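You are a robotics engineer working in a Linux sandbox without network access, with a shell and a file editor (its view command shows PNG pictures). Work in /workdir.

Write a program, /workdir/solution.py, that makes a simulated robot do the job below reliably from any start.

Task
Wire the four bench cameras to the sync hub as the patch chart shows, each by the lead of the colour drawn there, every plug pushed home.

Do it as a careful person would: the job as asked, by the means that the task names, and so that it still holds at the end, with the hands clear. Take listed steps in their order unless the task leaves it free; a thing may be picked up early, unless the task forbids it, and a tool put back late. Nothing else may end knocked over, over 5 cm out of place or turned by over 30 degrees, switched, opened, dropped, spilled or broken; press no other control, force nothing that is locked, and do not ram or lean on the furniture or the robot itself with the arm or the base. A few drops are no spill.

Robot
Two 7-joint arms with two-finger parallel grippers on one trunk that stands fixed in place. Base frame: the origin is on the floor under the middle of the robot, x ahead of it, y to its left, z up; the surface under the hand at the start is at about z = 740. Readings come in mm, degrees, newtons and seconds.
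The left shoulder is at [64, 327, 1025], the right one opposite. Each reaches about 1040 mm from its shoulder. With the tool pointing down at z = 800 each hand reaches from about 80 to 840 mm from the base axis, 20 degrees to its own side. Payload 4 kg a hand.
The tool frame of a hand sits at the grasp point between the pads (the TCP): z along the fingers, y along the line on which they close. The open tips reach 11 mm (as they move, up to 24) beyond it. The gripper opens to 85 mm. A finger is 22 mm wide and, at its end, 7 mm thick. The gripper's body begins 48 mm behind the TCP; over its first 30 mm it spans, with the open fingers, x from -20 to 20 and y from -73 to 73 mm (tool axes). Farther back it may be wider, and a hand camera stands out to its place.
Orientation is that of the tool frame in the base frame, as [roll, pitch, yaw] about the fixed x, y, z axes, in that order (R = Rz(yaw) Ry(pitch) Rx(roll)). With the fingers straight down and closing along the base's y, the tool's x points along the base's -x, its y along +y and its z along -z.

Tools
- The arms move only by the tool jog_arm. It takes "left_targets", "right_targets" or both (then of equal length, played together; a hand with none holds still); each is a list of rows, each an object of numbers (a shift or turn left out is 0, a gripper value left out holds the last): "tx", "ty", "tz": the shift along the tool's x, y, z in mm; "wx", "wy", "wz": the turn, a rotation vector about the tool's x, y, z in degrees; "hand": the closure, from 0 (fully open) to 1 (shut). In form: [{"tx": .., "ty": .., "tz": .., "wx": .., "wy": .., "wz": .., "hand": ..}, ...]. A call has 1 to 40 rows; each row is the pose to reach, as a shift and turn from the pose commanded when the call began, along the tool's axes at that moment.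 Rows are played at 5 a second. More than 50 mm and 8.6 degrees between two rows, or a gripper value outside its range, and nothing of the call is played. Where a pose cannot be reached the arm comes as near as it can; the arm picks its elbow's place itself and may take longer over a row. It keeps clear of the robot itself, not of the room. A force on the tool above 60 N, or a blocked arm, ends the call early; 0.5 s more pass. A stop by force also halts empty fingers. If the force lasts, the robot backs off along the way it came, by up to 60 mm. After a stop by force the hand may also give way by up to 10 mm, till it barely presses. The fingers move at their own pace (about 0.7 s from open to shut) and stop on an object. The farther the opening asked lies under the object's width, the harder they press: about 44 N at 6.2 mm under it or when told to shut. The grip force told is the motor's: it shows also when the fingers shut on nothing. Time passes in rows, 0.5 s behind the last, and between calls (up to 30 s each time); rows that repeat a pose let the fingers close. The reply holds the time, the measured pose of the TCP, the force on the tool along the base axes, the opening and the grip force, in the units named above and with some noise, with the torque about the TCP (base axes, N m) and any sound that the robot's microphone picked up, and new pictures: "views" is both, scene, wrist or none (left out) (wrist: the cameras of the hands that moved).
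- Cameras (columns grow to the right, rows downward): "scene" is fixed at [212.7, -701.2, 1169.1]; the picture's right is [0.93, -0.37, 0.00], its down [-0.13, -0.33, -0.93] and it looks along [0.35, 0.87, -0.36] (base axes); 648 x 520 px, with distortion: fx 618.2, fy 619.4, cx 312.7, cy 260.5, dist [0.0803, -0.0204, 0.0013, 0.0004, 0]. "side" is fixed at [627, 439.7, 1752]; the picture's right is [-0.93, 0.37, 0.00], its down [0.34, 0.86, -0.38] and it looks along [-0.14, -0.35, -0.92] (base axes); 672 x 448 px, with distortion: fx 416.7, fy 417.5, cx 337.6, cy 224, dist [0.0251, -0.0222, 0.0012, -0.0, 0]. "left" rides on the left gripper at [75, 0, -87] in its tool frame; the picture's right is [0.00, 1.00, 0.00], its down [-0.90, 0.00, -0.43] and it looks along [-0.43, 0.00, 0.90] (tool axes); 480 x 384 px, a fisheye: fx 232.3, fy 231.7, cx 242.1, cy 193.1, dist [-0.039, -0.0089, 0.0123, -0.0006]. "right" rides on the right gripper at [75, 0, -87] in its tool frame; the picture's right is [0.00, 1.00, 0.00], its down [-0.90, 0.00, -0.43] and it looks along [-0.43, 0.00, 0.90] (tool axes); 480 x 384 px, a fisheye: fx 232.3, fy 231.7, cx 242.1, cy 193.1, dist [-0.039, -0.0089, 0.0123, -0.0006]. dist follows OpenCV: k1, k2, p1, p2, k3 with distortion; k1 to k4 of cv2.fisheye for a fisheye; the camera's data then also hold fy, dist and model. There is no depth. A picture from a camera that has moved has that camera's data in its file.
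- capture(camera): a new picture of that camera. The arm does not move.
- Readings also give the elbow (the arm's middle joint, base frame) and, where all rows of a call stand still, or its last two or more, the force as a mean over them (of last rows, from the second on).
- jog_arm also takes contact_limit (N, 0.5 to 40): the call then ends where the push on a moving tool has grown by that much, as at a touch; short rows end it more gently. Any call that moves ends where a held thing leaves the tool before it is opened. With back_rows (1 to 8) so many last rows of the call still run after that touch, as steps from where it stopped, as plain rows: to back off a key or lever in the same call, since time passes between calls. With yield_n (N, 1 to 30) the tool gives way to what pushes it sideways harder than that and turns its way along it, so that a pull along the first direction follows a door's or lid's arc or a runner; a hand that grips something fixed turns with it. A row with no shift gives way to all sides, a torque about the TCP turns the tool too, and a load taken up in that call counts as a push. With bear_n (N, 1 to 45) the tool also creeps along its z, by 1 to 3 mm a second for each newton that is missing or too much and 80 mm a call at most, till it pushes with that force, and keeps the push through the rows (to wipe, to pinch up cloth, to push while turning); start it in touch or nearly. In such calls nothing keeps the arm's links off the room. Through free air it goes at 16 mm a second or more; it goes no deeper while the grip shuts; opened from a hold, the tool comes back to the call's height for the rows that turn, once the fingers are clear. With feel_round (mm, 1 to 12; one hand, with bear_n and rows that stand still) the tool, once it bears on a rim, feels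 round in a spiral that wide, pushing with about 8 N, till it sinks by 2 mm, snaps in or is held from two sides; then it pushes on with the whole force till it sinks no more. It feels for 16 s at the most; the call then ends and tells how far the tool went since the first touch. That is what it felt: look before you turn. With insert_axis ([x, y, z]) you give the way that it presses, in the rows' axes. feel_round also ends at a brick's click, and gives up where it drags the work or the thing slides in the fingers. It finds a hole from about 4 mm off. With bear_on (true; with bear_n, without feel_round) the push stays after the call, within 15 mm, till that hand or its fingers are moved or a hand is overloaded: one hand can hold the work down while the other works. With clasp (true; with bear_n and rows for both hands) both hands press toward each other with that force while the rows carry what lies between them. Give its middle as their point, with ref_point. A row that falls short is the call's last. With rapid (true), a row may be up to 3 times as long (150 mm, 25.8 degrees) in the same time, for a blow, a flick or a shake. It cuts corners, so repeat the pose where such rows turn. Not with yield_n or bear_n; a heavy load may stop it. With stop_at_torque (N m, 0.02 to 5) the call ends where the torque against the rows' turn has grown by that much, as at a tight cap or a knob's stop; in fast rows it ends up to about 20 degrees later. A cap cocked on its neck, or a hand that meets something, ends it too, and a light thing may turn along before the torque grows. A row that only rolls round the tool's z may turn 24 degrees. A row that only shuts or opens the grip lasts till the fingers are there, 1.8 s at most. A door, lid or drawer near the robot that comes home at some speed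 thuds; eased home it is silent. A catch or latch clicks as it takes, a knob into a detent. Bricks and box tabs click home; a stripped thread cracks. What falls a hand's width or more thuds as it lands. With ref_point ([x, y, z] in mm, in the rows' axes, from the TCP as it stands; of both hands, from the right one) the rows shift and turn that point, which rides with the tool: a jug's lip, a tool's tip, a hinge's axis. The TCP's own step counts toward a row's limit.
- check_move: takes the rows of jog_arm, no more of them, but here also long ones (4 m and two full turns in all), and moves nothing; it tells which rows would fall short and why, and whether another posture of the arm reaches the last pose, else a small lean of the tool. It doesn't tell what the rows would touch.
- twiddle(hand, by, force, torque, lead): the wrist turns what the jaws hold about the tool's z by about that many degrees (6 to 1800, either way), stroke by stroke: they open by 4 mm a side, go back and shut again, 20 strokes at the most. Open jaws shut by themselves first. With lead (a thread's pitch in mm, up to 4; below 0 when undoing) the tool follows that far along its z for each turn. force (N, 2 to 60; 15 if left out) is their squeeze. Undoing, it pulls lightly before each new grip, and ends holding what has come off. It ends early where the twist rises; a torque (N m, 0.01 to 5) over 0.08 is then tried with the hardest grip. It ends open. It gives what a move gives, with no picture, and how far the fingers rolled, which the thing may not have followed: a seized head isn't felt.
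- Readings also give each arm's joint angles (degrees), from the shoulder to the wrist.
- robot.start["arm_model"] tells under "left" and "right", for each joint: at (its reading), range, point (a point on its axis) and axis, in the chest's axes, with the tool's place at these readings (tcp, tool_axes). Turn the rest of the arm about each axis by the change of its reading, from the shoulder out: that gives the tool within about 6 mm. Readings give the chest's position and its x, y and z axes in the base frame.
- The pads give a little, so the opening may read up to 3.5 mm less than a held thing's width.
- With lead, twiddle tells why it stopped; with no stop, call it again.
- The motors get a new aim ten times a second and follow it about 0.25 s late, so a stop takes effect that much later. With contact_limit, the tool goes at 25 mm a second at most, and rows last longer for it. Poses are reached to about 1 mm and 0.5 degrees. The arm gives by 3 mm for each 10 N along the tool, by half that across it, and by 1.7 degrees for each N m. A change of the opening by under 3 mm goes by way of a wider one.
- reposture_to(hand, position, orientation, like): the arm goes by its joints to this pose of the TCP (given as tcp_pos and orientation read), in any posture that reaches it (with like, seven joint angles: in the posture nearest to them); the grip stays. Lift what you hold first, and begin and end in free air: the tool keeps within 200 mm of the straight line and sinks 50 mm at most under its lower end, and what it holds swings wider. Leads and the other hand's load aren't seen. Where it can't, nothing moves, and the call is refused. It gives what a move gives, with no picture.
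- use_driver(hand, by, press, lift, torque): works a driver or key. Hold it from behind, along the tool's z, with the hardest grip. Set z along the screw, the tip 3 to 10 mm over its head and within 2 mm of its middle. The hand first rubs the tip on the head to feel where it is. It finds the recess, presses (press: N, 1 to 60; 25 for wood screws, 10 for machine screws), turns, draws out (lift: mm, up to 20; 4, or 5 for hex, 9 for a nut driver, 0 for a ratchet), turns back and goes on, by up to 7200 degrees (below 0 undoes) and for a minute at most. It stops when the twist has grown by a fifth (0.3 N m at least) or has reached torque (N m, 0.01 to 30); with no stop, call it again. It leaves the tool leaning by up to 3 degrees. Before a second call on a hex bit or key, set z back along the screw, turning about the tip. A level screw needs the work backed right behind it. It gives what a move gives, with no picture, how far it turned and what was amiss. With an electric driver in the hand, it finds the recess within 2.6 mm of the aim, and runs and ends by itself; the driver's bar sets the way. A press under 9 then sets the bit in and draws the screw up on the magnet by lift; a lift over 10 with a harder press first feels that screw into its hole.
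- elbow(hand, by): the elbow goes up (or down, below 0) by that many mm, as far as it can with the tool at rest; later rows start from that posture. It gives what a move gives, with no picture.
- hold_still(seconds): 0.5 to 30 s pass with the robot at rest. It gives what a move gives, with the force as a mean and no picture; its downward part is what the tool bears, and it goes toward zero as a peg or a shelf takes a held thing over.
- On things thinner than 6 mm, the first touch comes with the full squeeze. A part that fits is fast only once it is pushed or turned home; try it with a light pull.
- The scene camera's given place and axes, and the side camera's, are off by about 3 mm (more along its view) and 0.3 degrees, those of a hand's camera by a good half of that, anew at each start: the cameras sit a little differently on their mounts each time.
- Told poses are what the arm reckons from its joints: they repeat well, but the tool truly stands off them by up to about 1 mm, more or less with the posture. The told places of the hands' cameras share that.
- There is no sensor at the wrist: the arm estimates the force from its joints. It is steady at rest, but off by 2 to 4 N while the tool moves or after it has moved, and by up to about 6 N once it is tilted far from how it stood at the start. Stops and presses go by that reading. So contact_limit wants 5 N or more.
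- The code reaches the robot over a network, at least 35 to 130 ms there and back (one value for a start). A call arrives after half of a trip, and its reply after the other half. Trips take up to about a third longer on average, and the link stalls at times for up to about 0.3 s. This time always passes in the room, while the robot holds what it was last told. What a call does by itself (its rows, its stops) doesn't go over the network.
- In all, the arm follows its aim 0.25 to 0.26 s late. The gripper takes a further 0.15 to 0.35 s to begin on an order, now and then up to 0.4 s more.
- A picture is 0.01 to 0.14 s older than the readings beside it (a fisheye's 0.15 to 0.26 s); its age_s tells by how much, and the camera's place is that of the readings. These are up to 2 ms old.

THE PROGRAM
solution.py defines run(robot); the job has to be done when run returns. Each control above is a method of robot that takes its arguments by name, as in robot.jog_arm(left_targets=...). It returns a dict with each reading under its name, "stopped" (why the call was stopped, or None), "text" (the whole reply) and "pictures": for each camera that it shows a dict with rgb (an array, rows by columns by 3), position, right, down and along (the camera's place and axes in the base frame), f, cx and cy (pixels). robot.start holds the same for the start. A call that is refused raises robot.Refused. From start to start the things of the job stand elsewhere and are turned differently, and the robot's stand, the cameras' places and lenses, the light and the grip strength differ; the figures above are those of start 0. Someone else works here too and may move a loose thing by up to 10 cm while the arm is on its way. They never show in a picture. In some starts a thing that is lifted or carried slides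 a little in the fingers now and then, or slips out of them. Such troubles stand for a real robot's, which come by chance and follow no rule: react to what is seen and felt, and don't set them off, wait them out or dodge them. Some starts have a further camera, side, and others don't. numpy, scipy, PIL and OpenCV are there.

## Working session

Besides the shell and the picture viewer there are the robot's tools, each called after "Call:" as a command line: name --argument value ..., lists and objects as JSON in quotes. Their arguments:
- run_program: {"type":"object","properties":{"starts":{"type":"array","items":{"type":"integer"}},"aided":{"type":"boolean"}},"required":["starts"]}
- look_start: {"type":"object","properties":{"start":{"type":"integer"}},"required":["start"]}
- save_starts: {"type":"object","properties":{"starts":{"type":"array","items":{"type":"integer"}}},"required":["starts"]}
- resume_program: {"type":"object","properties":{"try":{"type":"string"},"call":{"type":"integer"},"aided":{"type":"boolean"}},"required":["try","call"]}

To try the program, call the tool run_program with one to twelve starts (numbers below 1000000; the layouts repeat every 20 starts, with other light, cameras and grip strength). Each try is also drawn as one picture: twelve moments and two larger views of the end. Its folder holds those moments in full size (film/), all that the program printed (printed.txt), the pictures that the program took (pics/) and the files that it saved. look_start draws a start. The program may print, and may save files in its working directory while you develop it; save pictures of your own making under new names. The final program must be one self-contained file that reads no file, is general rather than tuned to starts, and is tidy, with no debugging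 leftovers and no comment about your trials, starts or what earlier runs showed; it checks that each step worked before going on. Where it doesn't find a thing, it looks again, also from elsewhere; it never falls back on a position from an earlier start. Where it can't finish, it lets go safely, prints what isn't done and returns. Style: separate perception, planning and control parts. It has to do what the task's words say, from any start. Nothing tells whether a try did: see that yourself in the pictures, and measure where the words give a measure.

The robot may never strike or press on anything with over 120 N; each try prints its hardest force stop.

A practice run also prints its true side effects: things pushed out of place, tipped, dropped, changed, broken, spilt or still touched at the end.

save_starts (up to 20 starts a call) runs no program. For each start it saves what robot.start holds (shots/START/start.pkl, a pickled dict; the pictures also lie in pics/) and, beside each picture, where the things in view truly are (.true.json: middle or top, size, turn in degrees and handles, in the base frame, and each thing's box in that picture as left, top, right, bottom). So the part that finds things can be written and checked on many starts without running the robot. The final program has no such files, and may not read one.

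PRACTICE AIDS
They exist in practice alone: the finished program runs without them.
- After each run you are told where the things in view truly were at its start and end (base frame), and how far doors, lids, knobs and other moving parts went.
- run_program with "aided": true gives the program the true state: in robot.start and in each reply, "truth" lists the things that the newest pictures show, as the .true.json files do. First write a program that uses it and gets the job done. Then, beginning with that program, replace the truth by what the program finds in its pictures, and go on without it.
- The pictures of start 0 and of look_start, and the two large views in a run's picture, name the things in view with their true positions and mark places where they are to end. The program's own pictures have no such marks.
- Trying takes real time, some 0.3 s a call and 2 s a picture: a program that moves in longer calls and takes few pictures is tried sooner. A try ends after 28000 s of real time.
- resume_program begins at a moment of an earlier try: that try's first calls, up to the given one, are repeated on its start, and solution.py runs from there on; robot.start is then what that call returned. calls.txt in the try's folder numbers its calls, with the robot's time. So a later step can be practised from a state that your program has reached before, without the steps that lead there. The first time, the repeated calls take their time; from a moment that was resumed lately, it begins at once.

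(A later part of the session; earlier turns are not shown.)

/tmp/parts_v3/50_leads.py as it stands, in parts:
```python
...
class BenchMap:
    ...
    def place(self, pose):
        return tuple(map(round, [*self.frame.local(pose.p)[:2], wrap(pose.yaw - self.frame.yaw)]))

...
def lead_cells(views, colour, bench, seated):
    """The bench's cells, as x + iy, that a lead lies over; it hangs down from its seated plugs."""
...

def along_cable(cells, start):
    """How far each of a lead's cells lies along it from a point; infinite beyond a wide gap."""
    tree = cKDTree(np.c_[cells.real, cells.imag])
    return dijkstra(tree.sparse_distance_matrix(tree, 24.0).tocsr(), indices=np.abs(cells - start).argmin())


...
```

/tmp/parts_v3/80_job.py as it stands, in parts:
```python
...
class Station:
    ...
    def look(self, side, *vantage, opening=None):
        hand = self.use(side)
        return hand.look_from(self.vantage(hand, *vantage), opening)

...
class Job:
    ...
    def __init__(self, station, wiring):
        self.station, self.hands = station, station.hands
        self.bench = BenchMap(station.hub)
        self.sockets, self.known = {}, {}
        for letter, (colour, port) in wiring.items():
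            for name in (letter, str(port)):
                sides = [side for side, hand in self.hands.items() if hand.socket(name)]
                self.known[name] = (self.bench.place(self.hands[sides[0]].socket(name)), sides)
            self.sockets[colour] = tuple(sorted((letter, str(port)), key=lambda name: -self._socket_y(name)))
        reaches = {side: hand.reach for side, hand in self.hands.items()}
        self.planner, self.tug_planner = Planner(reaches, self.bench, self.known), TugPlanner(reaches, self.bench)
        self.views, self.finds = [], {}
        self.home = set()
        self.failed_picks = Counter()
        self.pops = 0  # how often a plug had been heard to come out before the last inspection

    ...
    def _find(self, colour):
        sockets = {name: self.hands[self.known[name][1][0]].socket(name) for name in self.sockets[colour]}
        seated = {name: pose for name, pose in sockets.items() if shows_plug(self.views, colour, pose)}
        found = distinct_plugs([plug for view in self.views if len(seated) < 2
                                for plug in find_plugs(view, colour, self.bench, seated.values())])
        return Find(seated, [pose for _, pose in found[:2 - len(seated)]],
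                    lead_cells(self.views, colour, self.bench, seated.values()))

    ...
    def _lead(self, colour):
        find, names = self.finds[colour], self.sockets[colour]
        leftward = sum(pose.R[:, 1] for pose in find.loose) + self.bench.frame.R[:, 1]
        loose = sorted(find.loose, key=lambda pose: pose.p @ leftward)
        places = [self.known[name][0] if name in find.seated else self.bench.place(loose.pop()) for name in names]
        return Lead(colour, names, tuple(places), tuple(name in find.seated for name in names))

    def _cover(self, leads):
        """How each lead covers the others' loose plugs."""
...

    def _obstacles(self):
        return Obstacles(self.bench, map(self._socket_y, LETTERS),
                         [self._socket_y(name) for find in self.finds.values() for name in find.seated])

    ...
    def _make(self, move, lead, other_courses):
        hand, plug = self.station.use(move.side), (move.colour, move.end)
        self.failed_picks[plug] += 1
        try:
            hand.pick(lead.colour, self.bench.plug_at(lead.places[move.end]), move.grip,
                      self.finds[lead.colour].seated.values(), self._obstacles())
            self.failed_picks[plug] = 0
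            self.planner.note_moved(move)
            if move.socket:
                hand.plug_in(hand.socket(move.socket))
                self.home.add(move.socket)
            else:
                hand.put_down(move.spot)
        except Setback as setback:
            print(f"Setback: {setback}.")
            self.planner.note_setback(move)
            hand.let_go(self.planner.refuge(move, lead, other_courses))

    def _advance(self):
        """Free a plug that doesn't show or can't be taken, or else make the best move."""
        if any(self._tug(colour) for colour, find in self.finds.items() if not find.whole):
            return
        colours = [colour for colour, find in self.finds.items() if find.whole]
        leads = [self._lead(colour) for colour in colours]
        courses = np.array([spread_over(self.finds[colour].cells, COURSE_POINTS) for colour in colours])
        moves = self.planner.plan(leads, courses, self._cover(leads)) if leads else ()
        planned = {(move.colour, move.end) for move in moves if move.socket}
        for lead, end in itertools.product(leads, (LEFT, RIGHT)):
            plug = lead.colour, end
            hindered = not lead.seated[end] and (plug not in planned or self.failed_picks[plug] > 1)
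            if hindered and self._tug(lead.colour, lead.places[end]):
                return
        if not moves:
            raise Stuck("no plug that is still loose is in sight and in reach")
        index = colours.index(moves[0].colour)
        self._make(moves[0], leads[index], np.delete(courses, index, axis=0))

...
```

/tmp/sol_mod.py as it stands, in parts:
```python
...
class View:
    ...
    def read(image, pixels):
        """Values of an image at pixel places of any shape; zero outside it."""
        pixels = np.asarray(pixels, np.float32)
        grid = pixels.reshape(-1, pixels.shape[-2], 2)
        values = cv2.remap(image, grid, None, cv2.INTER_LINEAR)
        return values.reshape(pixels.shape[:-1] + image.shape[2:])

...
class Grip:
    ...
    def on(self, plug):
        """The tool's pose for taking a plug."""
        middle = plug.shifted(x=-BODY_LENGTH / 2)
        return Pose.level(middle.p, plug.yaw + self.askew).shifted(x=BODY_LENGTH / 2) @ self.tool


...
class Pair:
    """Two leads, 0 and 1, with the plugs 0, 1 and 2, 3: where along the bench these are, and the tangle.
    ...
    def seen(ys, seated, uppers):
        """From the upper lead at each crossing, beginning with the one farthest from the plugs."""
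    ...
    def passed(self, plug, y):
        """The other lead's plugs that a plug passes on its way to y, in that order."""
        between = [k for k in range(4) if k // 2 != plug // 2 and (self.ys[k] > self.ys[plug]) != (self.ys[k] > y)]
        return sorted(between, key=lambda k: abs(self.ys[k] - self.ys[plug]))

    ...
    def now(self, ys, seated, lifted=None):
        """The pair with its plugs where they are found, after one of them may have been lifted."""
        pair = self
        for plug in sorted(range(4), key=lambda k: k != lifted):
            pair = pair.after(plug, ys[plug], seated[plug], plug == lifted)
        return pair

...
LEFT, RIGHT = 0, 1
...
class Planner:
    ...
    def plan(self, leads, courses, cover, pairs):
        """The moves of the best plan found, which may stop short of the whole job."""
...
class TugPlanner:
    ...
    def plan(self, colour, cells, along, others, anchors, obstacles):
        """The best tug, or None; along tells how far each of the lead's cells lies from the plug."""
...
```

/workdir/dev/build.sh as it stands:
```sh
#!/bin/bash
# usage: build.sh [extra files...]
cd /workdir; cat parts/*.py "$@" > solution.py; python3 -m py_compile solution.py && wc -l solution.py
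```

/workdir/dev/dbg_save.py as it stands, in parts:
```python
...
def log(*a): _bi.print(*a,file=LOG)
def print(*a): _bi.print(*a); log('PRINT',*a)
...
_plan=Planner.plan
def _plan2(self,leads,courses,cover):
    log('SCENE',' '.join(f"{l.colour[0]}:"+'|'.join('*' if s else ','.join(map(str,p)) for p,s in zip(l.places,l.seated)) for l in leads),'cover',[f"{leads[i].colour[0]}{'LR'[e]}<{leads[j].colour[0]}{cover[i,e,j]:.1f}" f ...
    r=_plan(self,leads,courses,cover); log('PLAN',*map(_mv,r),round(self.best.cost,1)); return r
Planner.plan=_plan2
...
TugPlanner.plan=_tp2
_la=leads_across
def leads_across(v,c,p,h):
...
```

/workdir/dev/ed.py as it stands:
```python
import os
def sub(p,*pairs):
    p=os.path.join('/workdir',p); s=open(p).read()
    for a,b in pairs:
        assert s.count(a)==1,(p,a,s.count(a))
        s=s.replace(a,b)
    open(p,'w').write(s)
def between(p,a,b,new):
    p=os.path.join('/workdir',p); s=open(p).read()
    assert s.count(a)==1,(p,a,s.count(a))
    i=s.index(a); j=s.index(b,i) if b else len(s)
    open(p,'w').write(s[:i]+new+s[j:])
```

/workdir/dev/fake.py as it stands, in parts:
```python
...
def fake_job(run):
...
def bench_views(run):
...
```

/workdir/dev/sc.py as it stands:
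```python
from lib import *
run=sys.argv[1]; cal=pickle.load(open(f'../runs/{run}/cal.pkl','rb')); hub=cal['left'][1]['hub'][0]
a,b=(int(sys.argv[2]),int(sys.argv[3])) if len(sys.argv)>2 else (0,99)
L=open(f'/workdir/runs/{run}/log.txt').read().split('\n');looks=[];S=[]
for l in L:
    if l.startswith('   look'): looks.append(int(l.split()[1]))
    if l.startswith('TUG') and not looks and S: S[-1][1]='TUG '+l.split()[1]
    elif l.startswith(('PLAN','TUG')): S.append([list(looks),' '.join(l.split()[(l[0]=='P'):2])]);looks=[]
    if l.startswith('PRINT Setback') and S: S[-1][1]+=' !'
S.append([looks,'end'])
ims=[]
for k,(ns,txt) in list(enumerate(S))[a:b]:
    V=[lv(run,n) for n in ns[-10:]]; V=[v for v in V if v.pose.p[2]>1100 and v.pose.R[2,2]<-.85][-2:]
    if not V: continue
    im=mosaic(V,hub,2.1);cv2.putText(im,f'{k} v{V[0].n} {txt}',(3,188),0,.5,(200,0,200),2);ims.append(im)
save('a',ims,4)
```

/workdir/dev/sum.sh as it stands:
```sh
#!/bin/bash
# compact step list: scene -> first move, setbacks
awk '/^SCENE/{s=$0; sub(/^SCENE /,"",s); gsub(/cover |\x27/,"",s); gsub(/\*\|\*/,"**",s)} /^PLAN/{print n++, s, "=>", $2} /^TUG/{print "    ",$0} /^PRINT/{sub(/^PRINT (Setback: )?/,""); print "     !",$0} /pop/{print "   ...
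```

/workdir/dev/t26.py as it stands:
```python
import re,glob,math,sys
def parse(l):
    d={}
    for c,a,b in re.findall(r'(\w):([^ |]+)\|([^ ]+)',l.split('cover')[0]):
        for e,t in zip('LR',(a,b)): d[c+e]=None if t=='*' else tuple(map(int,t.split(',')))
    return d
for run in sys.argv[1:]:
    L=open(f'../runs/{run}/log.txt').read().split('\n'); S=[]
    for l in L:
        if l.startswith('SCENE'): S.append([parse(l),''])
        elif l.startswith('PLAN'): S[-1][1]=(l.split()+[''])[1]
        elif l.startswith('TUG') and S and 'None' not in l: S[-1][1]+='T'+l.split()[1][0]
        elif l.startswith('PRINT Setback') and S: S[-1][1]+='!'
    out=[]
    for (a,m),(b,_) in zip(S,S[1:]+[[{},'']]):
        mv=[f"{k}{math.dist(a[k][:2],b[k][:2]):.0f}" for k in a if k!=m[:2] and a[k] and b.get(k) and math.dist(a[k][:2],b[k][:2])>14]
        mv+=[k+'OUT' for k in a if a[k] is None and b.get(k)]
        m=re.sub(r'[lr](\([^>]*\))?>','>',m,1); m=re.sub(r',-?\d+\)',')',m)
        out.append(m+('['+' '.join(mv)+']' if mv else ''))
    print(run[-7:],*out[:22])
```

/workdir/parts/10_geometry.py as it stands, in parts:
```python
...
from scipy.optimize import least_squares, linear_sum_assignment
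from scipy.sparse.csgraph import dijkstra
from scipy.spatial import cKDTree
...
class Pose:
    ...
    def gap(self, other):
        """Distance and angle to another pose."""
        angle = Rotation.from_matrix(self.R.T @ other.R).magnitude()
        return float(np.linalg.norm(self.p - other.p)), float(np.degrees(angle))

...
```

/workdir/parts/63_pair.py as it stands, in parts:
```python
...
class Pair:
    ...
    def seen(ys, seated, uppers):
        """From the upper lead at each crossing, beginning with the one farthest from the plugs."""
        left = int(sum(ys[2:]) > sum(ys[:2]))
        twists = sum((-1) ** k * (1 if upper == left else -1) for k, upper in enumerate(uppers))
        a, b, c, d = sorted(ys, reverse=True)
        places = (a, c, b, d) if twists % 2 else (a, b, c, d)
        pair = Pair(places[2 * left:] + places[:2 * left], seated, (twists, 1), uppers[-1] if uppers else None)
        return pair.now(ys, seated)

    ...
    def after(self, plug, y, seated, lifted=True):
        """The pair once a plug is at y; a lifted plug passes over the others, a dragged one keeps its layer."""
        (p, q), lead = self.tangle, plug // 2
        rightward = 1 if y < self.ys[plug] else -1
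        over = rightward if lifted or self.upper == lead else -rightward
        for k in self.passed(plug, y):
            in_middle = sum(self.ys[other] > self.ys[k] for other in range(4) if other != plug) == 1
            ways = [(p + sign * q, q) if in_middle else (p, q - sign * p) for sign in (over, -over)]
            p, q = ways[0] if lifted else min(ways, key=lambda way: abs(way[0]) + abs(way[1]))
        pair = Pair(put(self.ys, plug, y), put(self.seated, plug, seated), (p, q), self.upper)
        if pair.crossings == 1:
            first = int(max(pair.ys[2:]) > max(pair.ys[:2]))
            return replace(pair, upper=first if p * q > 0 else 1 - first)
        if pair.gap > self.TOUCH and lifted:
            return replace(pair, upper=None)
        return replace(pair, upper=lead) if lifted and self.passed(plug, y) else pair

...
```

```bash
cd /workdir/dev && python3 - <<'E'
from ed import *
sub('parts/10_geometry.py',('import dijkstra','import dijkstra, minimum_spanning_tree'))
sub('parts/50_leads.py',
('''def along_cable(cells, start):
    """How far each of a lead's cells lies along it from a point; infinite beyond a wide gap."""
    tree = cKDTree(np.c_[cells.real, cells.imag])
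    return dijkstra(tree.sparse_distance_matrix(tree, 24.0).tocsr(), indices=np.abs(cells - start).argmin())
''','''def links(cells, longest):
    """The distances between cells that are no farther apart than so much, as a graph."""
    tree = cKDTree(np.c_[cells.real, cells.imag])
    return tree.sparse_distance_matrix(tree, longest).tocsr()


def close_to(cells, others, distance):
    return cells[np.abs(cells[:, None] - others).min(axis=1, initial=np.inf) < distance]


def upper_leads(view, colours, bench):
    """Which of two leads hides the other at each of their crossings, from the table's near edge on."""
    cells, gaps = [lead_cells([view], colour, bench, []) for colour in colours], []
    for lower in (0, 1) if all(map(len, cells)) else ():
        tree = minimum_spanning_tree(links(cells[lower], 45.0)).tocoo()
        middles = (cells[lower][tree.row] + cells[lower][tree.col])[tree.data > 5] / 2
        gaps += [(middle.real, 1 - lower) for middle in close_to(middles, cells[1 - lower], 5)]
    return [upper for _, upper in sorted(gaps)]


def along_cable(cells, start):
    """How far each of a lead's cells lies along it from a point; infinite beyond a wide gap."""
    return dijkstra(links(cells, 24.0), indices=np.abs(cells - start).argmin())
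'''))
sub('parts/80_job.py',
('''        self.views, self.finds = [], {}
        self.home = set()
''','''        self.views, self.finds = [], {}
        self.pairs, self.lifted = {}, None
        self.home = set()
'''),
('''    def _obstacles(self):
''','''    def _pair(self, first, second):
        """How two leads lie on one another: as seen where that is plain, else as their plugs have passed."""
        colours, places, seated = (first.colour, second.colour), first.places + second.places, first.seated + second.seated
        ys, contact = tuple(place[1] for place in places), close_to(*(self.finds[c].cells for c in colours), 10)
        if not len(contact):
            pair = replace(Pair.seen(ys, seated, [places.index(min(places)) // 2]), upper=None)
        elif colours not in self.pairs or (Pair(ys).gap > 0 and not any(seated)):
            y = contact.imag.mean()
            view = self.station.look("left" if y > 0 else "right", 180, abs(y), 200)
            pair = Pair.seen(ys, seated, upper_leads(view, colours, self.bench))
        else:
            plugs = list(itertools.product(colours, (LEFT, RIGHT)))
            pair = self.pairs[colours].now(ys, seated, plugs.index(self.lifted) if self.lifted in plugs else None)
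        self.pairs[colours] = pair
        return pair

    def _obstacles(self):
'''),
('''            self.failed_picks[plug] = 0
            self.planner''','''            self.failed_picks[plug], self.lifted = 0, plug
            self.planner'''),
('''        moves = self.planner.plan(leads, courses, self._cover(leads)) if leads else ()
''','''        pairs = {(i, k): self._pair(leads[i], leads[k]) for i, k in itertools.combinations(range(len(leads)), 2)}
        self.lifted = None
        moves = self.planner.plan(leads, courses, self._cover(leads), pairs) if leads else ()
'''))
sub('dev/dbg_save.py',
('def _plan2(self,leads,courses,cover):','def _plan2(self,leads,courses,cover,pairs):'),
("    r=_plan(self,leads,courses,cover);","""    log('PAIRS',*[f"{leads[i].colour[0]}{leads[k].colour[0]}{p.crossings}{'' if p.upper is None else leads[(i,k)[p.upper]].colour[0]}" for (i,k),p in pairs.items() if p.crossings or p.upper is not None])
    r=_plan(self,leads,courses,cover,pairs);"""),
("_la=leads_across","""_ul=upper_leads
def upper_leads(v,c,b):
    r=_ul(v,c,b); log('UPPER',v.n,*c,[c[k][0] for k in r]); return r
_la=leads_across"""))
s=open('sum.sh').read()
s=s.replace('/^PLAN/{print n++, s, "=>", $2}','/^PAIRS/{p=$0; sub(/^PAIRS/,"",p)} /^PLAN/{print n++, s p, "=>", $2}')
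open('sum.sh','w').write(s)
E
./build.sh dev/dbg_save.py; grep -n "lead_cells\|def bench_views" -A0 *.py | head; cat > t30.py <<'E'
from fake import *
for run in ('013_start21','013_start24','013_start26','013_start29','013_start33'):
    job=fake_job(run); V=bench_views(run)[0][-2:]
    job.views=V; job.finds={c:job._find(c) for c in job.sockets}
    job.station.look=lambda side,*a: V[side=='right']
    leads=[job._lead(c) for c in job.sockets]
    print(run,[(a.colour[0]+b.colour[0],p.tangle,p.upper) for a,b in itertools.combinations(leads,2) for p in [job._pair(a,b)] if p.crossings or p.upper is not None])
E
python3 t30.py
```

```text
2041 solution.py
fake.py:13:def bench_views(run):
--
t25.py:5:    cells={c:lead_cells(V,c,job.bench,[]) for c in HUES}; n=0
--
t28.py:12:    cells={c:lead_cells(V,c,job.bench,[]) for c in HUES}; out=[]
013_start21 [('yg', (-1, 1), None), ('yb', (-2, 1), 0), ('rg', (-1, 1), None), ('rb', (-2, 1), 1), ('gb', (1, 1), None)]
013_start24 [('yr', (-1, 1), None), ('yg', (1, 1), 1), ('yb', (1, 1), None), ('rg', (1, 1), None), ('rb', (1, 1), None), ('gb', (1, 1), None)]
013_start26 [('yr', (1, 1), None), ('yg', (1, 1), None), ('yb', (1, 1), 0), ('rg', (-1, 1), None), ('rb', (2, 1), 0), ('gb', (1, 1), None)]
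013_start29 [('yr', (-1, 1), None), ('yg', (-1, 1), None), ('yb', (-1, 1), None), ('rg', (-1, 1), None), ('rb', (-3, 1), 0), ('gb', (1, 1), None)]
013_start33 [('yr', (-1, 1), None), ('yg', (1, 1), None), ('yb', (-1, 1), 1), ('rg', (1, 1), None), ('rb', (1, 1), None), ('gb', (-1, 1), None)]
```

```bash
cd /workdir/dev && python3 - <<'E'
from ed import *
sub('parts/63_pair.py',
('''        (p, q), lead = self.tangle, plug // 2
''','''        (p, q), lead = self.tangle, plug // 2
        y -= (plug + 1) / 100  # no two plugs are ever exactly abreast
'''))
E
./build.sh dev/dbg_save.py; python3 t30.py; python3 - <<'E'
from lib import *
import random
bad=0
for n in range(3000):
    ys=[random.randint(-3,3)*30 for _ in range(4)]; 
    if ys[0]<=ys[1] or ys[2]<=ys[3]: continue
    P=Pair.seen(tuple(ys),(False,)*4,[random.randint(0,1) for _ in range(random.randint(0,3))])
    for _ in range(5):
        k=random.randrange(4); y=random.randint(-3,3)*30
        if (k%2==0 and y<=P.ys[k^1]+1) or (k%2 and y>=P.ys[k^1]-1): continue
        P=P.after(k,y,False,random.random()<.7)
        w=''.join('ab'[i//2] for i in np.argsort(P.ys)); par=(P.tangle[0]%2,P.tangle[1]%2)
        bad+=par!={'aabb':(0,1),'bbaa':(0,1),'abab':(1,1),'baba':(1,1),'abba':(1,0),'baab':(1,0)}[w]
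print(bad)
E
```

```text
2042 solution.py
013_start21 [('yb', (-2, 1), 0), ('rb', (-2, 1), 1)]
013_start24 [('yg', (0, 1), 1)]
013_start26 [('yb', (0, 1), 1), ('rb', (2, 1), 0)]
013_start29 [('rb', (-2, 1), 0)]
013_start33 [('yb', (-2, 1), 1)]
369
```

```bash
cd /workdir/dev && python3 - <<'E'
from ed import *
sub('parts/63_pair.py',
('a, b, c, d = sorted(ys, reverse=True)','a, b, c, d = (y + (3 - k) / 10 for k, y in enumerate(sorted(ys, reverse=True)))'))
E
./build.sh dev/dbg_save.py; python3 t30.py; python3 - <<'E'
from lib import *
import random
bad=0
for n in range(3000):
    ys=[random.randint(-3,3)*30 for _ in range(4)]; 
    if ys[0]<=ys[1] or ys[2]<=ys[3]: continue
    P=Pair.seen(tuple(ys),(False,)*4,[random.randint(0,1) for _ in range(random.randint(0,3))])
    for _ in range(5):
        k=random.randrange(4); y=random.randint(-3,3)*30
        if (k%2==0 and y<=P.ys[k^1]+1) or (k%2 and y>=P.ys[k^1]-1): continue
        P=P.after(k,y,False,random.random()<.7)
        w=''.join('ab'[i//2] for i in np.argsort(P.ys)); par=(P.tangle[0]%2,P.tangle[1]%2)
        bad+=par!={'aabb':(0,1),'bbaa':(0,1),'abab':(1,1),'baba':(1,1),'abba':(1,0),'baab':(1,0)}[w]
print(bad)
E
```

```text
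2042 solution.py
013_start21 [('yb', (-2, 1), 0), ('rb', (-2, 1), 1)]
013_start24 [('yg', (0, 1), 1)]
013_start26 [('yb', (0, 1), 1), ('rb', (2, 1), 0)]
013_start29 [('rb', (-2, 1), 0)]
013_start33 [('yb', (-2, 1), 1)]
0
```

Call:
run_program --starts '[41,44,46,47,49,52,56,40,43,45,57,59]'

```text
start 41: the program ran to its end; ended at 452 s after 311 calls; force stops 0; side effects: none; picture: runs/014_start41/film.png
truly, at the start (base frame, mm): yellow patch lead middle [377.0, 61.0, 744.0]; yellow plug middle [476.0, 146.0, 746.0], turned -67.0 degrees; yellow plug middle [505.0, 73.0, 747.0], turned -70.0 degrees; red patch lead middle [374.0, -117.0, 744.0]; red plug middle [505.0, -123.0, 746.0], turned -110.0 degrees; red plug middle [474.0, -197.0, 746.0], turned -112.0 degrees; green patch lead middle [377.0, 412.0, 743.0]; green plug middle [500.0, 453.0, 746.0], turned -90.0 degrees; green plug middle [500.0, 373.0, 746.0], turned -90.0 degrees; blue patch lead middle [378.0, -4.0, 745.0]; blue plug middle [513.0, 15.0, 746.0], turned -99.0 degrees; blue plug middle [486.0, -68.0, 747.0], turned -102.0 degrees; patch chart middle [827.0, 162.0, 918.0], turned -86.0 degrees
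truly, at the end (base frame, mm): yellow patch lead middle [452.0, 214.0, 762.0]; yellow plug middle [547.0, 390.0, 782.0], turned -90.0 degrees; yellow plug middle [547.0, 97.0, 782.0], turned -90.0 degrees; red patch lead middle [432.0, 150.0, 758.0]; red plug middle [547.0, 270.0, 782.0], turned -90.0 degrees; red plug middle [546.0, 29.0, 782.0], turned -90.0 degrees; green patch lead middle [430.0, 13.0, 759.0]; green plug middle [547.0, 131.0, 782.0], turned -90.0 degrees; green plug middle [546.0, -110.0, 782.0], turned -90.0 degrees; blue patch lead middle [451.0, -53.0, 761.0]; blue plug middle [546.0, 63.0, 782.0], turned -92.0 degrees; blue plug middle [546.0, -229.0, 782.0], turned -93.0 degrees
All four cameras are wired as the chart shows.

start 44: the program ran to its end; ended at 478 s after 303 calls; force stops 0; side effects: none; picture: runs/014_start44/film.png
truly, at the start (base frame, mm): yellow patch lead middle [292.0, 196.0, 744.0]; yellow plug middle [410.0, 249.0, 746.0], turned -84.0 degrees; yellow plug middle [419.0, 169.0, 746.0], turned -84.0 degrees; red patch lead middle [332.0, -233.0, 743.0]; red plug middle [459.0, -211.0, 746.0], turned -98.0 degrees; red plug middle [448.0, -290.0, 746.0], turned -98.0 degrees; green patch lead middle [273.0, 305.0, 744.0]; green plug middle [381.0, 380.0, 746.0], turned -76.0 degrees; green plug middle [401.0, 297.0, 747.0], turned -73.0 degrees; blue patch lead middle [271.0, -26.0, 743.0]; blue plug middle [380.0, 43.0, 746.0], turned -75.0 degrees; blue plug middle [400.0, -34.0, 746.0], turned -75.0 degrees; patch chart middle [763.0, -2.0, 918.0], turned -75.0 degrees
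truly, at the end (base frame, mm): yellow patch lead middle [360.0, 125.0, 757.0]; yellow plug middle [435.0, 89.0, 749.0], turned -128.0 degrees; yellow plug middle [496.0, 97.0, 782.0], turned -90.0 degrees; red patch lead middle [332.0, -233.0, 743.0]; red plug middle [459.0, -211.0, 746.0], turned -98.0 degrees; red plug middle [448.0, -290.0, 746.0], turned -98.0 degrees; green patch lead middle [381.0, 15.0, 759.0]; green plug middle [496.0, 131.0, 781.0], turned -89.0 degrees; green plug middle [496.0, -110.0, 782.0], turned -90.0 degrees; blue patch lead middle [338.0, 37.0, 750.0]; blue plug middle [496.0, 63.0, 782.0], turned -90.0 degrees; blue plug middle [416.0, -44.0, 746.0], turned -106.0 degrees; patch chart middle [763.0, -2.0, 918.0], turned -75.0 degrees
Setback: there is no room for the hand at the yellow plug.
Setback: there is no room for the hand at the yellow plug.
Setback: there is no room for the hand at the yellow plug.
Setback: there is no room for the hand at the yellow plug.
Setback: there is no room for the hand at the yellow plug.
Setback: there is no room for the hand at the yellow plug.
Setback: there is no room for the hand at the yellow plug.
Setback: there is no room for the hand at the yellow plug.
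Setback: there is no room for the hand at the yellow plug.
Setback: there is no room for the hand at the yellow plug.
Setback: there is no room for the hand at the yellow plug.
Setback: there is no room for the hand at the yellow plug.
Setback: there is no room for the hand at the yellow plug.
Setback: there is no room for the hand at the yellow plug.
Setback: the fingers shut at 0.0 mm, not on the yellow cable.
Setback: there is no room for the hand at the yellow plug.
Setback: there is no room for the hand at the yellow plug.
Setback: there is no room for the hand at the yellow plug.
Setback: the fingers shut at 0.0 mm, not on the yellow cable.
Setback: there is no room for the hand at the yellow plug.
Setback: there is no room for the hand at the yellow plug.
Setback: the fingers shut at 6.9 mm, not on the yellow cable.
Setback: there is no room for the hand at the yellow plug.
Setback: there is no room for the hand at the yellow plug.
Giving up: too many moves have failed.
Not done: the yellow lead to camera A, the red lead to camera B, the red lead to port 5, the blue lead to camera D.

start 46: the program ran to its end; ended at 467 s after 317 calls; force stops 0; side effects: none; picture: runs/014_start46/film.png
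truly, at the start (base frame, mm): yellow patch lead middle [384.0, 15.0, 743.0]; yellow plug middle [478.0, 104.0, 746.0], turned -65.0 degrees; yellow plug middle [512.0, 31.0, 746.0], turned -65.0 degrees; red patch lead middle [303.0, -239.0, 744.0]; red plug middle [426.0, -243.0, 747.0], turned -114.0 degrees; red plug middle [405.0, -338.0, 746.0], turned -118.0 degrees; green patch lead middle [311.0, 288.0, 743.0]; green plug middle [429.0, 341.0, 746.0], turned -84.0 degrees; green plug middle [438.0, 261.0, 746.0], turned -84.0 degrees; blue patch lead middle [304.0, -117.0, 744.0]; blue plug middle [401.0, -25.0, 747.0], turned -62.0 degrees; blue plug middle [428.0, -100.0, 746.0], turned -64.0 degrees; patch chart middle [775.0, 73.0, 918.0], turned -90.0 degrees
truly, at the end (base frame, mm): yellow patch lead middle [452.0, 116.0, 762.0]; yellow plug middle [547.0, 289.0, 782.0], turned -90.0 degrees; yellow plug middle [546.0, -3.0, 782.0], turned -90.0 degrees; red patch lead middle [448.0, 13.0, 761.0]; red plug middle [546.0, 170.0, 781.0], turned -90.0 degrees; red plug middle [546.0, -71.0, 782.0], turned -90.0 degrees; green patch lead middle [431.0, -88.0, 758.0]; green plug middle [546.0, 31.0, 782.0], turned -90.0 degrees; green plug middle [546.0, -210.0, 782.0], turned -90.0 degrees; blue patch lead middle [454.0, -150.0, 763.0]; blue plug middle [546.0, -37.0, 782.0], turned -90.0 degrees; blue plug middle [546.0, -330.0, 782.0], turned -90.0 degrees; patch chart middle [775.0, 73.0, 918.0], turned -90.0 degrees
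Setback: the green plug slipped out of the fingers.
Setback: the green plug slipped out of the fingers.
All four cameras are wired as the chart shows.

start 47: the program ran to its end; ended at 350 s after 249 calls; force stops 0; side effects: none; picture: runs/014_start47/film.png
truly, at the start (base frame, mm): yellow patch lead middle [316.0, 31.0, 743.0]; yellow plug middle [433.0, 85.0, 746.0], turned -83.0 degrees; yellow plug middle [443.0, 6.0, 746.0], turned -83.0 degrees; red patch lead middle [360.0, -405.0, 743.0]; red plug middle [462.0, -325.0, 746.0], turned -70.0 degrees; red plug middle [489.0, -400.0, 746.0], turned -70.0 degrees; green patch lead middle [366.0, 182.0, 743.0]; green plug middle [489.0, 222.0, 746.0], turned -90.0 degrees; green plug middle [489.0, 142.0, 746.0], turned -90.0 degrees; blue patch lead middle [364.0, -188.0, 743.0]; blue plug middle [478.0, -126.0, 746.0], turned -79.0 degrees; blue plug middle [493.0, -204.0, 746.0], turned -79.0 degrees; patch chart middle [783.0, -93.0, 918.0], turned -90.0 degrees
truly, at the end (base frame, mm): yellow patch lead middle [438.0, 136.0, 758.0]; yellow plug middle [547.0, 290.0, 782.0], turned -90.0 degrees; yellow plug middle [546.0, -3.0, 782.0], turned -90.0 degrees; red patch lead middle [432.0, 65.0, 759.0]; red plug middle [547.0, 170.0, 782.0], turned -90.0 degrees; red plug middle [546.0, -70.0, 782.0], turned -93.0 degrees; green patch lead middle [431.0, -88.0, 758.0]; green plug middle [547.0, 31.0, 782.0], turned -90.0 degrees; green plug middle [546.0, -210.0, 782.0], turned -90.0 degrees; blue patch lead middle [440.0, -182.0, 756.0]; blue plug middle [546.0, -37.0, 782.0], turned -90.0 degrees; blue plug middle [546.0, -330.0, 782.0], turned -90.0 degrees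; patch chart middle [783.0, -93.0, 918.0], turned -90.0 degrees
All four cameras are wired as the chart shows.

start 49: the program ran to its end; ended at 347 s after 252 calls; force stops 0; side effects: none; picture: runs/014_start49/film.png
truly, at the start (base frame, mm): yellow patch lead middle [460.0, 105.0, 743.0]; yellow plug middle [589.0, 110.0, 746.0], turned -106.0 degrees; yellow plug middle [567.0, 33.0, 746.0], turned -106.0 degrees; red patch lead middle [486.0, -136.0, 744.0]; red plug middle [613.0, -155.0, 746.0], turned -115.0 degrees; red plug middle [580.0, -227.0, 746.0], turned -116.0 degrees; green patch lead middle [537.0, 317.0, 743.0]; green plug middle [655.0, 371.0, 746.0], turned -83.0 degrees; green plug middle [664.0, 292.0, 746.0], turned -83.0 degrees; blue patch lead middle [486.0, -96.0, 744.0]; blue plug middle [602.0, -31.0, 746.0], turned -79.0 degrees; blue plug middle [613.0, -112.0, 747.0], turned -78.0 degrees
truly, at the end (base frame, mm): yellow patch lead middle [588.0, 189.0, 759.0]; yellow plug middle [697.0, 340.0, 782.0], turned -90.0 degrees; yellow plug middle [696.0, 47.0, 782.0], turned -90.0 degrees; red patch lead middle [582.0, 107.0, 756.0]; red plug middle [696.0, 220.0, 782.0], turned -90.0 degrees; red plug middle [696.0, -21.0, 782.0], turned -90.0 degrees; green patch lead middle [581.0, -39.0, 758.0]; green plug middle [696.0, 80.0, 782.0], turned -90.0 degrees; green plug middle [696.0, -160.0, 782.0], turned -90.0 degrees; blue patch lead middle [589.0, -134.0, 758.0]; blue plug middle [696.0, 12.0, 782.0], turned -90.0 degrees; blue plug middle [696.0, -280.0, 782.0], turned -91.0 degrees; patch chart middle [941.0, -26.0, 918.0], turned -92.0 degrees
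All four cameras are wired as the chart shows.

start 52: the program ran to its end; ended at 414 s after 277 calls; force stops 0; side effects: none; picture: runs/014_start52/film.png
truly, at the start (base frame, mm): yellow patch lead middle [420.0, 1.0, 743.0]; yellow plug middle [516.0, 84.0, 746.0], turned -68.0 degrees; yellow plug middle [552.0, 10.0, 746.0], turned -67.0 degrees; red patch lead middle [454.0, -188.0, 744.0]; red plug middle [584.0, -186.0, 746.0], turned -108.0 degrees; red plug middle [559.0, -261.0, 746.0], turned -108.0 degrees; green patch lead middle [375.0, 275.0, 741.0]; green plug middle [491.0, 332.0, 746.0], turned -82.0 degrees; green plug middle [503.0, 253.0, 746.0], turned -82.0 degrees; blue patch lead middle [427.0, -98.0, 745.0]; blue plug middle [549.0, -48.0, 747.0], turned -83.0 degrees; blue plug middle [551.0, -128.0, 747.0], turned -84.0 degrees; patch chart middle [908.0, 29.0, 918.0], turned -84.0 degrees
truly, at the end (base frame, mm): yellow patch lead middle [540.0, 191.0, 757.0]; yellow plug middle [647.0, 339.0, 782.0], turned -90.0 degrees; yellow plug middle [647.0, 47.0, 782.0], turned -90.0 degrees; red patch lead middle [532.0, 98.0, 757.0]; red plug middle [647.0, 219.0, 782.0], turned -90.0 degrees; red plug middle [646.0, -21.0, 782.0], turned -90.0 degrees; green patch lead middle [531.0, -37.0, 758.0]; green plug middle [647.0, 80.0, 782.0], turned -90.0 degrees; green plug middle [646.0, -160.0, 782.0], turned -90.0 degrees; blue patch lead middle [540.0, -132.0, 758.0]; blue plug middle [646.0, 12.0, 782.0], turned -90.0 degrees; blue plug middle [646.0, -280.0, 782.0], turned -90.0 degrees
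All four cameras are wired as the chart shows.

start 56: the program ran to its end; ended at 365 s after 247 calls; force stops 0; side effects: none; picture: runs/014_start56/film.png
truly, at the start (base frame, mm): yellow patch lead middle [345.0, 40.0, 744.0]; yellow plug middle [472.0, 18.0, 746.0], turned -117.0 degrees; yellow plug middle [437.0, -53.0, 747.0], turned -121.0 degrees; red patch lead middle [328.0, -401.0, 743.0]; red plug middle [437.0, -332.0, 746.0], turned -76.0 degrees; red plug middle [457.0, -410.0, 746.0], turned -76.0 degrees; green patch lead middle [249.0, 168.0, 743.0]; green plug middle [378.0, 172.0, 746.0], turned -106.0 degrees; green plug middle [356.0, 97.0, 747.0], turned -106.0 degrees; blue patch lead middle [341.0, -87.0, 743.0]; blue plug middle [469.0, -109.0, 746.0], turned -118.0 degrees; blue plug middle [431.0, -180.0, 746.0], turned -118.0 degrees; patch chart middle [776.0, -172.0, 918.0], turned -79.0 degrees
truly, at the end (base frame, mm): yellow patch lead middle [389.0, 43.0, 756.0]; yellow plug middle [497.0, 190.0, 782.0], turned -90.0 degrees; yellow plug middle [496.0, -103.0, 782.0], turned -90.0 degrees; red patch lead middle [381.0, -50.0, 759.0]; red plug middle [497.0, 70.0, 782.0], turned -90.0 degrees; red plug middle [496.0, -171.0, 782.0], turned -90.0 degrees; green patch lead middle [381.0, -198.0, 758.0]; green plug middle [496.0, -69.0, 782.0], turned -90.0 degrees; green plug middle [496.0, -310.0, 782.0], turned -90.0 degrees; blue patch lead middle [388.0, -281.0, 760.0]; blue plug middle [496.0, -137.0, 782.0], turned -90.0 degrees; blue plug middle [496.0, -430.0, 782.0], turned -90.0 degrees
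All four cameras are wired as the chart shows.

start 40: the program ran to its end; ended at 357 s after 251 calls; force stops 0; side effects: none; picture: runs/014_start40/film.png
truly, at the start (base frame, mm): yellow patch lead middle [402.0, 71.0, 744.0]; yellow plug middle [516.0, 150.0, 746.0], turned -67.0 degrees; yellow plug middle [506.0, 99.0, 747.0], turned -55.0 degrees; red patch lead middle [470.0, -242.0, 743.0]; red plug middle [560.0, -149.0, 746.0], turned -62.0 degrees; red plug middle [598.0, -219.0, 746.0], turned -62.0 degrees; green patch lead middle [475.0, 428.0, 743.0]; green plug middle [604.0, 422.0, 746.0], turned -111.0 degrees; green plug middle [576.0, 347.0, 746.0], turned -111.0 degrees; blue patch lead middle [493.0, -32.0, 743.0]; blue plug middle [610.0, 23.0, 746.0], turned -79.0 degrees; blue plug middle [620.0, -56.0, 746.0], turned -83.0 degrees
truly, at the end (base frame, mm): yellow patch lead middle [539.0, 243.0, 756.0]; yellow plug middle [647.0, 390.0, 782.0], turned -90.0 degrees; yellow plug middle [646.0, 97.0, 782.0], turned -90.0 degrees; red patch lead middle [531.0, 150.0, 758.0]; red plug middle [647.0, 270.0, 782.0], turned -90.0 degrees; red plug middle [647.0, 29.0, 782.0], turned -90.0 degrees; green patch lead middle [531.0, 2.0, 757.0]; green plug middle [646.0, 130.0, 782.0], turned -90.0 degrees; green plug middle [646.0, -110.0, 782.0], turned -90.0 degrees; blue patch lead middle [538.0, -81.0, 760.0]; blue plug middle [646.0, 62.0, 782.0], turned -90.0 degrees; blue plug middle [646.0, -230.0, 782.0], turned -90.0 degrees
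Setback: the red plug slipped out of the fingers.
All four cameras are wired as the chart shows.

start 43: the program ran to its end; ended at 413 s after 292 calls; force stops 0; side effects: none; picture: runs/014_start43/film.png
truly, at the start (base frame, mm): yellow patch lead middle [355.0, -39.0, 744.0]; yellow plug middle [455.0, 44.0, 746.0], turned -68.0 degrees; yellow plug middle [484.0, -32.0, 746.0], turned -69.0 degrees; red patch lead middle [313.0, -324.0, 743.0]; red plug middle [425.0, -259.0, 746.0], turned -78.0 degrees; red plug middle [441.0, -337.0, 746.0], turned -78.0 degrees; green patch lead middle [375.0, 374.0, 743.0]; green plug middle [499.0, 337.0, 746.0], turned -124.0 degrees; green plug middle [454.0, 271.0, 746.0], turned -124.0 degrees; blue patch lead middle [374.0, -176.0, 743.0]; blue plug middle [483.0, -108.0, 746.0], turned -77.0 degrees; blue plug middle [503.0, -185.0, 746.0], turned -76.0 degrees; patch chart middle [829.0, 27.0, 918.0], turned -96.0 degrees
truly, at the end (base frame, mm): yellow patch lead middle [440.0, 143.0, 756.0]; yellow plug middle [547.0, 290.0, 782.0], turned -90.0 degrees; yellow plug middle [546.0, -3.0, 782.0], turned -90.0 degrees; red patch lead middle [431.0, 49.0, 758.0]; red plug middle [547.0, 170.0, 782.0], turned -90.0 degrees; red plug middle [546.0, -71.0, 782.0], turned -90.0 degrees; green patch lead middle [431.0, -96.0, 756.0]; green plug middle [546.0, 30.0, 782.0], turned -90.0 degrees; green plug middle [546.0, -210.0, 781.0], turned -90.0 degrees; blue patch lead middle [438.0, -182.0, 759.0]; blue plug middle [546.0, -37.0, 782.0], turned -90.0 degrees; blue plug middle [546.0, -330.0, 781.0], turned -90.0 degrees
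Setback: the green plug has slid in the fingers.
Setback: the yellow plug slipped out of the fingers.
All four cameras are wired as the chart shows.

start 45: the program ran to its end; ended at 436 s after 293 calls; force stops 0; side effects: none; picture: runs/014_start45/film.png
truly, at the start (base frame, mm): yellow patch lead middle [320.0, -71.0, 743.0]; yellow plug middle [418.0, 14.0, 746.0], turned -67.0 degrees; yellow plug middle [449.0, -60.0, 746.0], turned -67.0 degrees; red patch lead middle [271.0, -323.0, 743.0]; red plug middle [400.0, -323.0, 746.0], turned -106.0 degrees; red plug middle [376.0, -399.0, 746.0], turned -109.0 degrees; green patch lead middle [319.0, 221.0, 743.0]; green plug middle [434.0, 281.0, 746.0], turned -80.0 degrees; green plug middle [448.0, 202.0, 746.0], turned -80.0 degrees; blue patch lead middle [306.0, -166.0, 744.0]; blue plug middle [409.0, -112.0, 747.0], turned -86.0 degrees; blue plug middle [449.0, -198.0, 746.0], turned -89.0 degrees; patch chart middle [747.0, -43.0, 918.0], turned -88.0 degrees
truly, at the end (base frame, mm): yellow patch lead middle [388.0, 89.0, 759.0]; yellow plug middle [497.0, 240.0, 782.0], turned -90.0 degrees; yellow plug middle [496.0, -53.0, 781.0], turned -90.0 degrees; red patch lead middle [381.0, 6.0, 758.0]; red plug middle [496.0, 120.0, 782.0], turned -90.0 degrees; red plug middle [496.0, -121.0, 782.0], turned -90.0 degrees; green patch lead middle [381.0, -145.0, 757.0]; green plug middle [496.0, -19.0, 782.0], turned -90.0 degrees; green plug middle [496.0, -260.0, 782.0], turned -90.0 degrees; blue patch lead middle [389.0, -232.0, 758.0]; blue plug middle [496.0, -87.0, 782.0], turned -90.0 degrees; blue plug middle [496.0, -380.0, 782.0], turned -90.0 degrees
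All four cameras are wired as the chart shows.

start 57: the program ran to its end; ended at 475 s after 327 calls; force stops 0; side effects: none; picture: runs/014_start57/film.png
truly, at the start (base frame, mm): yellow patch lead middle [390.0, 52.0, 743.0]; yellow plug middle [516.0, 83.0, 746.0], turned -94.0 degrees; yellow plug middle [510.0, 3.0, 746.0], turned -94.0 degrees; red patch lead middle [409.0, -240.0, 744.0]; red plug middle [538.0, -270.0, 746.0], turned -120.0 degrees; red plug middle [489.0, -341.0, 746.0], turned -123.0 degrees; green patch lead middle [433.0, 315.0, 743.0]; green plug middle [562.0, 299.0, 746.0], turned -115.0 degrees; green plug middle [528.0, 226.0, 746.0], turned -115.0 degrees; blue patch lead middle [378.0, -174.0, 743.0]; blue plug middle [471.0, -84.0, 746.0], turned -65.0 degrees; blue plug middle [505.0, -153.0, 747.0], turned -66.0 degrees; patch chart middle [866.0, -126.0, 918.0], turned -100.0 degrees
truly, at the end (base frame, mm): yellow patch lead middle [488.0, 90.0, 759.0]; yellow plug middle [597.0, 240.0, 782.0], turned -90.0 degrees; yellow plug middle [596.0, -53.0, 782.0], turned -91.0 degrees; red patch lead middle [482.0, 6.0, 757.0]; red plug middle [597.0, 120.0, 782.0], turned -90.0 degrees; red plug middle [596.0, -121.0, 782.0], turned -90.0 degrees; green patch lead middle [481.0, -140.0, 759.0]; green plug middle [597.0, -20.0, 782.0], turned -90.0 degrees; green plug middle [596.0, -260.0, 782.0], turned -90.0 degrees; blue patch lead middle [490.0, -233.0, 756.0]; blue plug middle [596.0, -87.0, 782.0], turned -90.0 degrees; blue plug middle [596.0, -380.0, 782.0], turned -90.0 degrees
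Setback: the green plug slipped out of the fingers.
All four cameras are wired as the chart shows.

start 59: the program ran to its end; ended at 475 s after 343 calls; force stops 0; side effects: none; picture: runs/014_start59/film.png
truly, at the start (base frame, mm): yellow patch lead middle [481.0, 126.0, 743.0]; yellow plug middle [610.0, 133.0, 746.0], turned -105.0 degrees; yellow plug middle [590.0, 56.0, 746.0], turned -105.0 degrees; red patch lead middle [472.0, -286.0, 743.0]; red plug middle [611.0, -274.0, 746.0], turned -126.0 degrees; red plug middle [565.0, -339.0, 746.0], turned -126.0 degrees; green patch lead middle [466.0, 291.0, 743.0]; green plug middle [593.0, 318.0, 746.0], turned -96.0 degrees; green plug middle [584.0, 238.0, 746.0], turned -96.0 degrees; blue patch lead middle [426.0, -163.0, 743.0]; blue plug middle [551.0, -131.0, 746.0], turned -93.0 degrees; blue plug middle [546.0, -210.0, 746.0], turned -93.0 degrees
truly, at the end (base frame, mm): yellow patch lead middle [539.0, 95.0, 758.0]; yellow plug middle [647.0, 240.0, 782.0], turned -90.0 degrees; yellow plug middle [646.0, -53.0, 782.0], turned -90.0 degrees; red patch lead middle [534.0, -23.0, 760.0]; red plug middle [647.0, 119.0, 782.0], turned -90.0 degrees; red plug middle [646.0, -121.0, 782.0], turned -90.0 degrees; green patch lead middle [531.0, -142.0, 759.0]; green plug middle [646.0, -20.0, 782.0], turned -90.0 degrees; green plug middle [646.0, -260.0, 782.0], turned -90.0 degrees; blue patch lead middle [540.0, -234.0, 756.0]; blue plug middle [646.0, -87.0, 782.0], turned -90.0 degrees; blue plug middle [646.0, -380.0, 782.0], turned -90.0 degrees
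Setback: the blue plug slipped out of the fingers.
Setback: the green plug slipped out of the fingers.
Setback: the green plug slipped out of the fingers.
All four cameras are wired as the chart shows.
```

```bash
cd /workdir/dev; for r in ../runs/014_*; do echo -n "${r: -2} "; awk '/^UPPER/{gsub(/\x27/,""); printf "%s%s%s ", substr($3,1,1), substr($4,1,1), $5 $6 $7 $8} /^PLAN/{printf "| "; if(++n>3) exit}' $r/log.txt; echo; done; python3 t26.py $(cd ../runs; ls -d 014_*) | cut -c1-330; ./sum.sh 014_start44 | head -32; python3 sc.py 014_start44 0 8
```

```text
40 yb[y] | | | | 
41 yr[] yb[b,y] rb[r,b] | yr[] rb[r,b] | yr[] | yr[] | 
43 yb[y,y] rb[] | rb[] | rb[] | rb[] | 
44 yg[g] | yg[g] | | | 
45 yb[b,b] rb[] | rb[] | rb[] | rb[] | 
46 yb[b] rb[r] | | | | 
47 yg[] | | | | 
49 rb[b] | | | | 
52 yb[b] rb[r,b] | yb[b] | | | 
56 yg[g] yb[y,y] | yg[g] | | | 
57 rb[r,b] | | | | 
59 yg[] rb[] | yg[] rb[] | yg[] | yg[] | 
start40 yR>3 gR>(-150,0) gL>2[gR19] gR>C yL>A bL>4 rL>(-190,64)[rR52] rR>5 rL>B! rL>B bR>D
start41 yR>(-110,-96) bR>(-190,-224)[rL69 rR65] bL>4 rR>(-150,-320) bR>D[rL47] yR>3 rL>(-150,32) rR>5 gL>(-110,384) rL>B gR>(-150,320) yL>A gR>(-230,0)[gL56] gL>2[gR32] gR>C
start43 yR>3 gR>(-150,0)[gL15] gL>2! gL>2 gR>C yL>A! bL>4 yL>A rL>(-190,64)[rR31] rR>5 rL>B bR>D
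start44 bL>4 gR>(-70,-64) gL>2[yL95 gR14] gR>C[yL89 yR49] yR>3[yL52] yL>A! yL>A! yL>A! yL>A! yL>A! yL>A! yL>A! yL>A! yL>A! yL>A! yL>A! yL>ATy yL>A! yL>A! yL>A! yL>ATy! yL>A!
start45 yR>3[bL30] gR>(-150,0) gL>2[gR18] gR>C bL>4 rL>(-70,0) rR>5 rL>B bR>D yL>A
start46 bL>4[bR57] yR>3 rL>(-110,64)[bR24] rR>5 rL>B[bR58] bR>D gR>(-190,-32)! gR>(-190,-32)! gR>(-190,-32)Tg yL>(-70,256) gR>(-230,0)[gL34] yL>A gL>2[gR39] gR>C
start47 yR>3 bL>4 bR>(-70,-256) gR>(-110,-96) gL>2 gR>C rL>(-110,0) rR>5 rL>B bR>D yL>A
start49 bR>D bL>4 yR>3[yL35] rL>(-150,32) rR>5 rL>B gR>(-110,0) gL>2 gR>C yL>A
start52 bR>(-150,-224)[rR21] yR>3[bL18] rL>(-150,0) rR>5[rL34] yL>A[rL81] rL>B[gR14] bL>4 bR>D gR>(-190,-64) gL>2 gR>C
start56 bL>4 yR>3[gR47] gR>(-150,-32) gL>2 gR>C yL>A bR>(-70,-128) rL>(-230,64)[rR83] rR>5 rL>B bR>D
start57 bR>(-110,-224) bL>4 yR>3 rL>(-110,64) rR>5 rL>B bR>D gL>(-110,352) gR>(-230,-32)[gL60] gL>2! gL>2[gR25] gR>C yL>A
start59 bL>4! bL>4 rL>(-70,64) rR>5 yL>(-70,256) rL>B gR>(-150,256)! bR>D gR>(-110,0)[gL17] gL>2[gR16] gR>C! gR>C yL>A yR>3
0 y:-87,171,6|-78,91,4 r:-38,-291,-7|-49,-371,-9 g:-116,304,15|-96,222,17 b:-119,-29,18|-98,-108,16 [] yg0g => bLl>4
1 y:-88,171,6|-78,92,4 r:-38,-291,-7|-49,-371,-9 g:-117,304,15|-96,222,17 b:*|-93,-115,-8 [] yg0g => gRl>(-70,-64,-45)
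2 y:-87,171,6|-79,92,4 r:-38,-291,-7|-49,-371,-9 g:-116,307,55|-72,-58,-46 b:*|-94,-115,-8 [] yg0g gb1g => gLl>2
3 y:-12,112,19|-78,88,13 r:-38,-291,-7|-49,-371,-9 g:*|-75,-44,-29 b:*|-88,-120,-15 [yR<g0.2] yg0g gb1g => gRr>C
4 y:-75,49,13|-45,52,8 r:-37,-291,-7|-49,-371,-9 g:** b:*|-87,-121,-12 [yL<g1.0, yR<g0.1] yg1g gb0g => yRl>3
5 y:-62,-1,-35|* r:-37,-291,-8|-49,-371,-9 g:** b:*|-82,-125,-15 [] yg2y gb0g => yLl>A
     ! there is no room for the hand at the yellow plug.
6 y:-62,-1,-36|* r:-37,-291,-8|-49,-371,-9 g:** b:*|-82,-125,-15 [] yg2y gb0g => yLl(5,0)>A
     ! there is no room for the hand at the yellow plug.
7 y:-62,-1,-36|* r:-37,-291,-8|-49,-371,-9 g:** b:*|-82,-125,-15 [] yg2y gb0g => yLl>A
     TUG yellow None
     ! there is no room for the hand at the yellow plug.
8 y:-62,-1,-35|* r:-37,-291,-8|-49,-371,-9 g:** b:*|-82,-125,-15 [] yg2y gb0g => yLl(5,0)>A
     TUG yellow None
     ! there is no room for the hand at the yellow plug.
9 y:-62,-2,-36|* r:-37,-291,-8|-49,-371,-9 g:** b:*|-82,-125,-15 [] yg2y gb0g => yLl>A
     TUG yellow None
     ! there is no room for the hand at the yellow plug.
10 y:-62,-2,-36|* r:-37,-291,-8|-49,-371,-9 g:** b:*|-82,-125,-15 [] yg2y gb0g => yLl(5,0)>A
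     TUG yellow None
     ! there is no room for the hand at the yellow plug.
11 y:-62,-1,-35|* r:-37,-291,-7|-49,-371,-9 g:** b:*|-82,-125,-15 [] yg2y gb0g => yLl>A
     TUG yellow None
     ! there is no room for the hand at the yellow plug.
12 y:-61,-1,-35|* r:-37,-291,-8|-49,-371,-9 g:** b:*|-82,-125,-15 [] yg2y gb0g => yLl(5,0)>A
     TUG yellow None
     ! there is no room for the hand at the yellow plug.
13 y:-58,-2,-36|* r:-37,-291,-7|-49,-371,-9 g:** b:*|-82,-125,-15 [] yg2y gb0g => yLl>A
     TUG yellow None
     ! there is no room for the hand at the yellow plug.
14 y:-62,0,-34|* r:-37,-291,-8|-49,-371,-9 g:** b:*|-82,-125,-15 [] yg2y gb0g => yLl(5,0)>A
     TUG yellow None/workdir/dev/t26.py:18: DeprecationWarning: 'count' is passed as positional argument
  m=re.sub(r'[lr](\([^>]*\))?>','>',m,1); m=re.sub(r',-?\d+\)',')',m)
```

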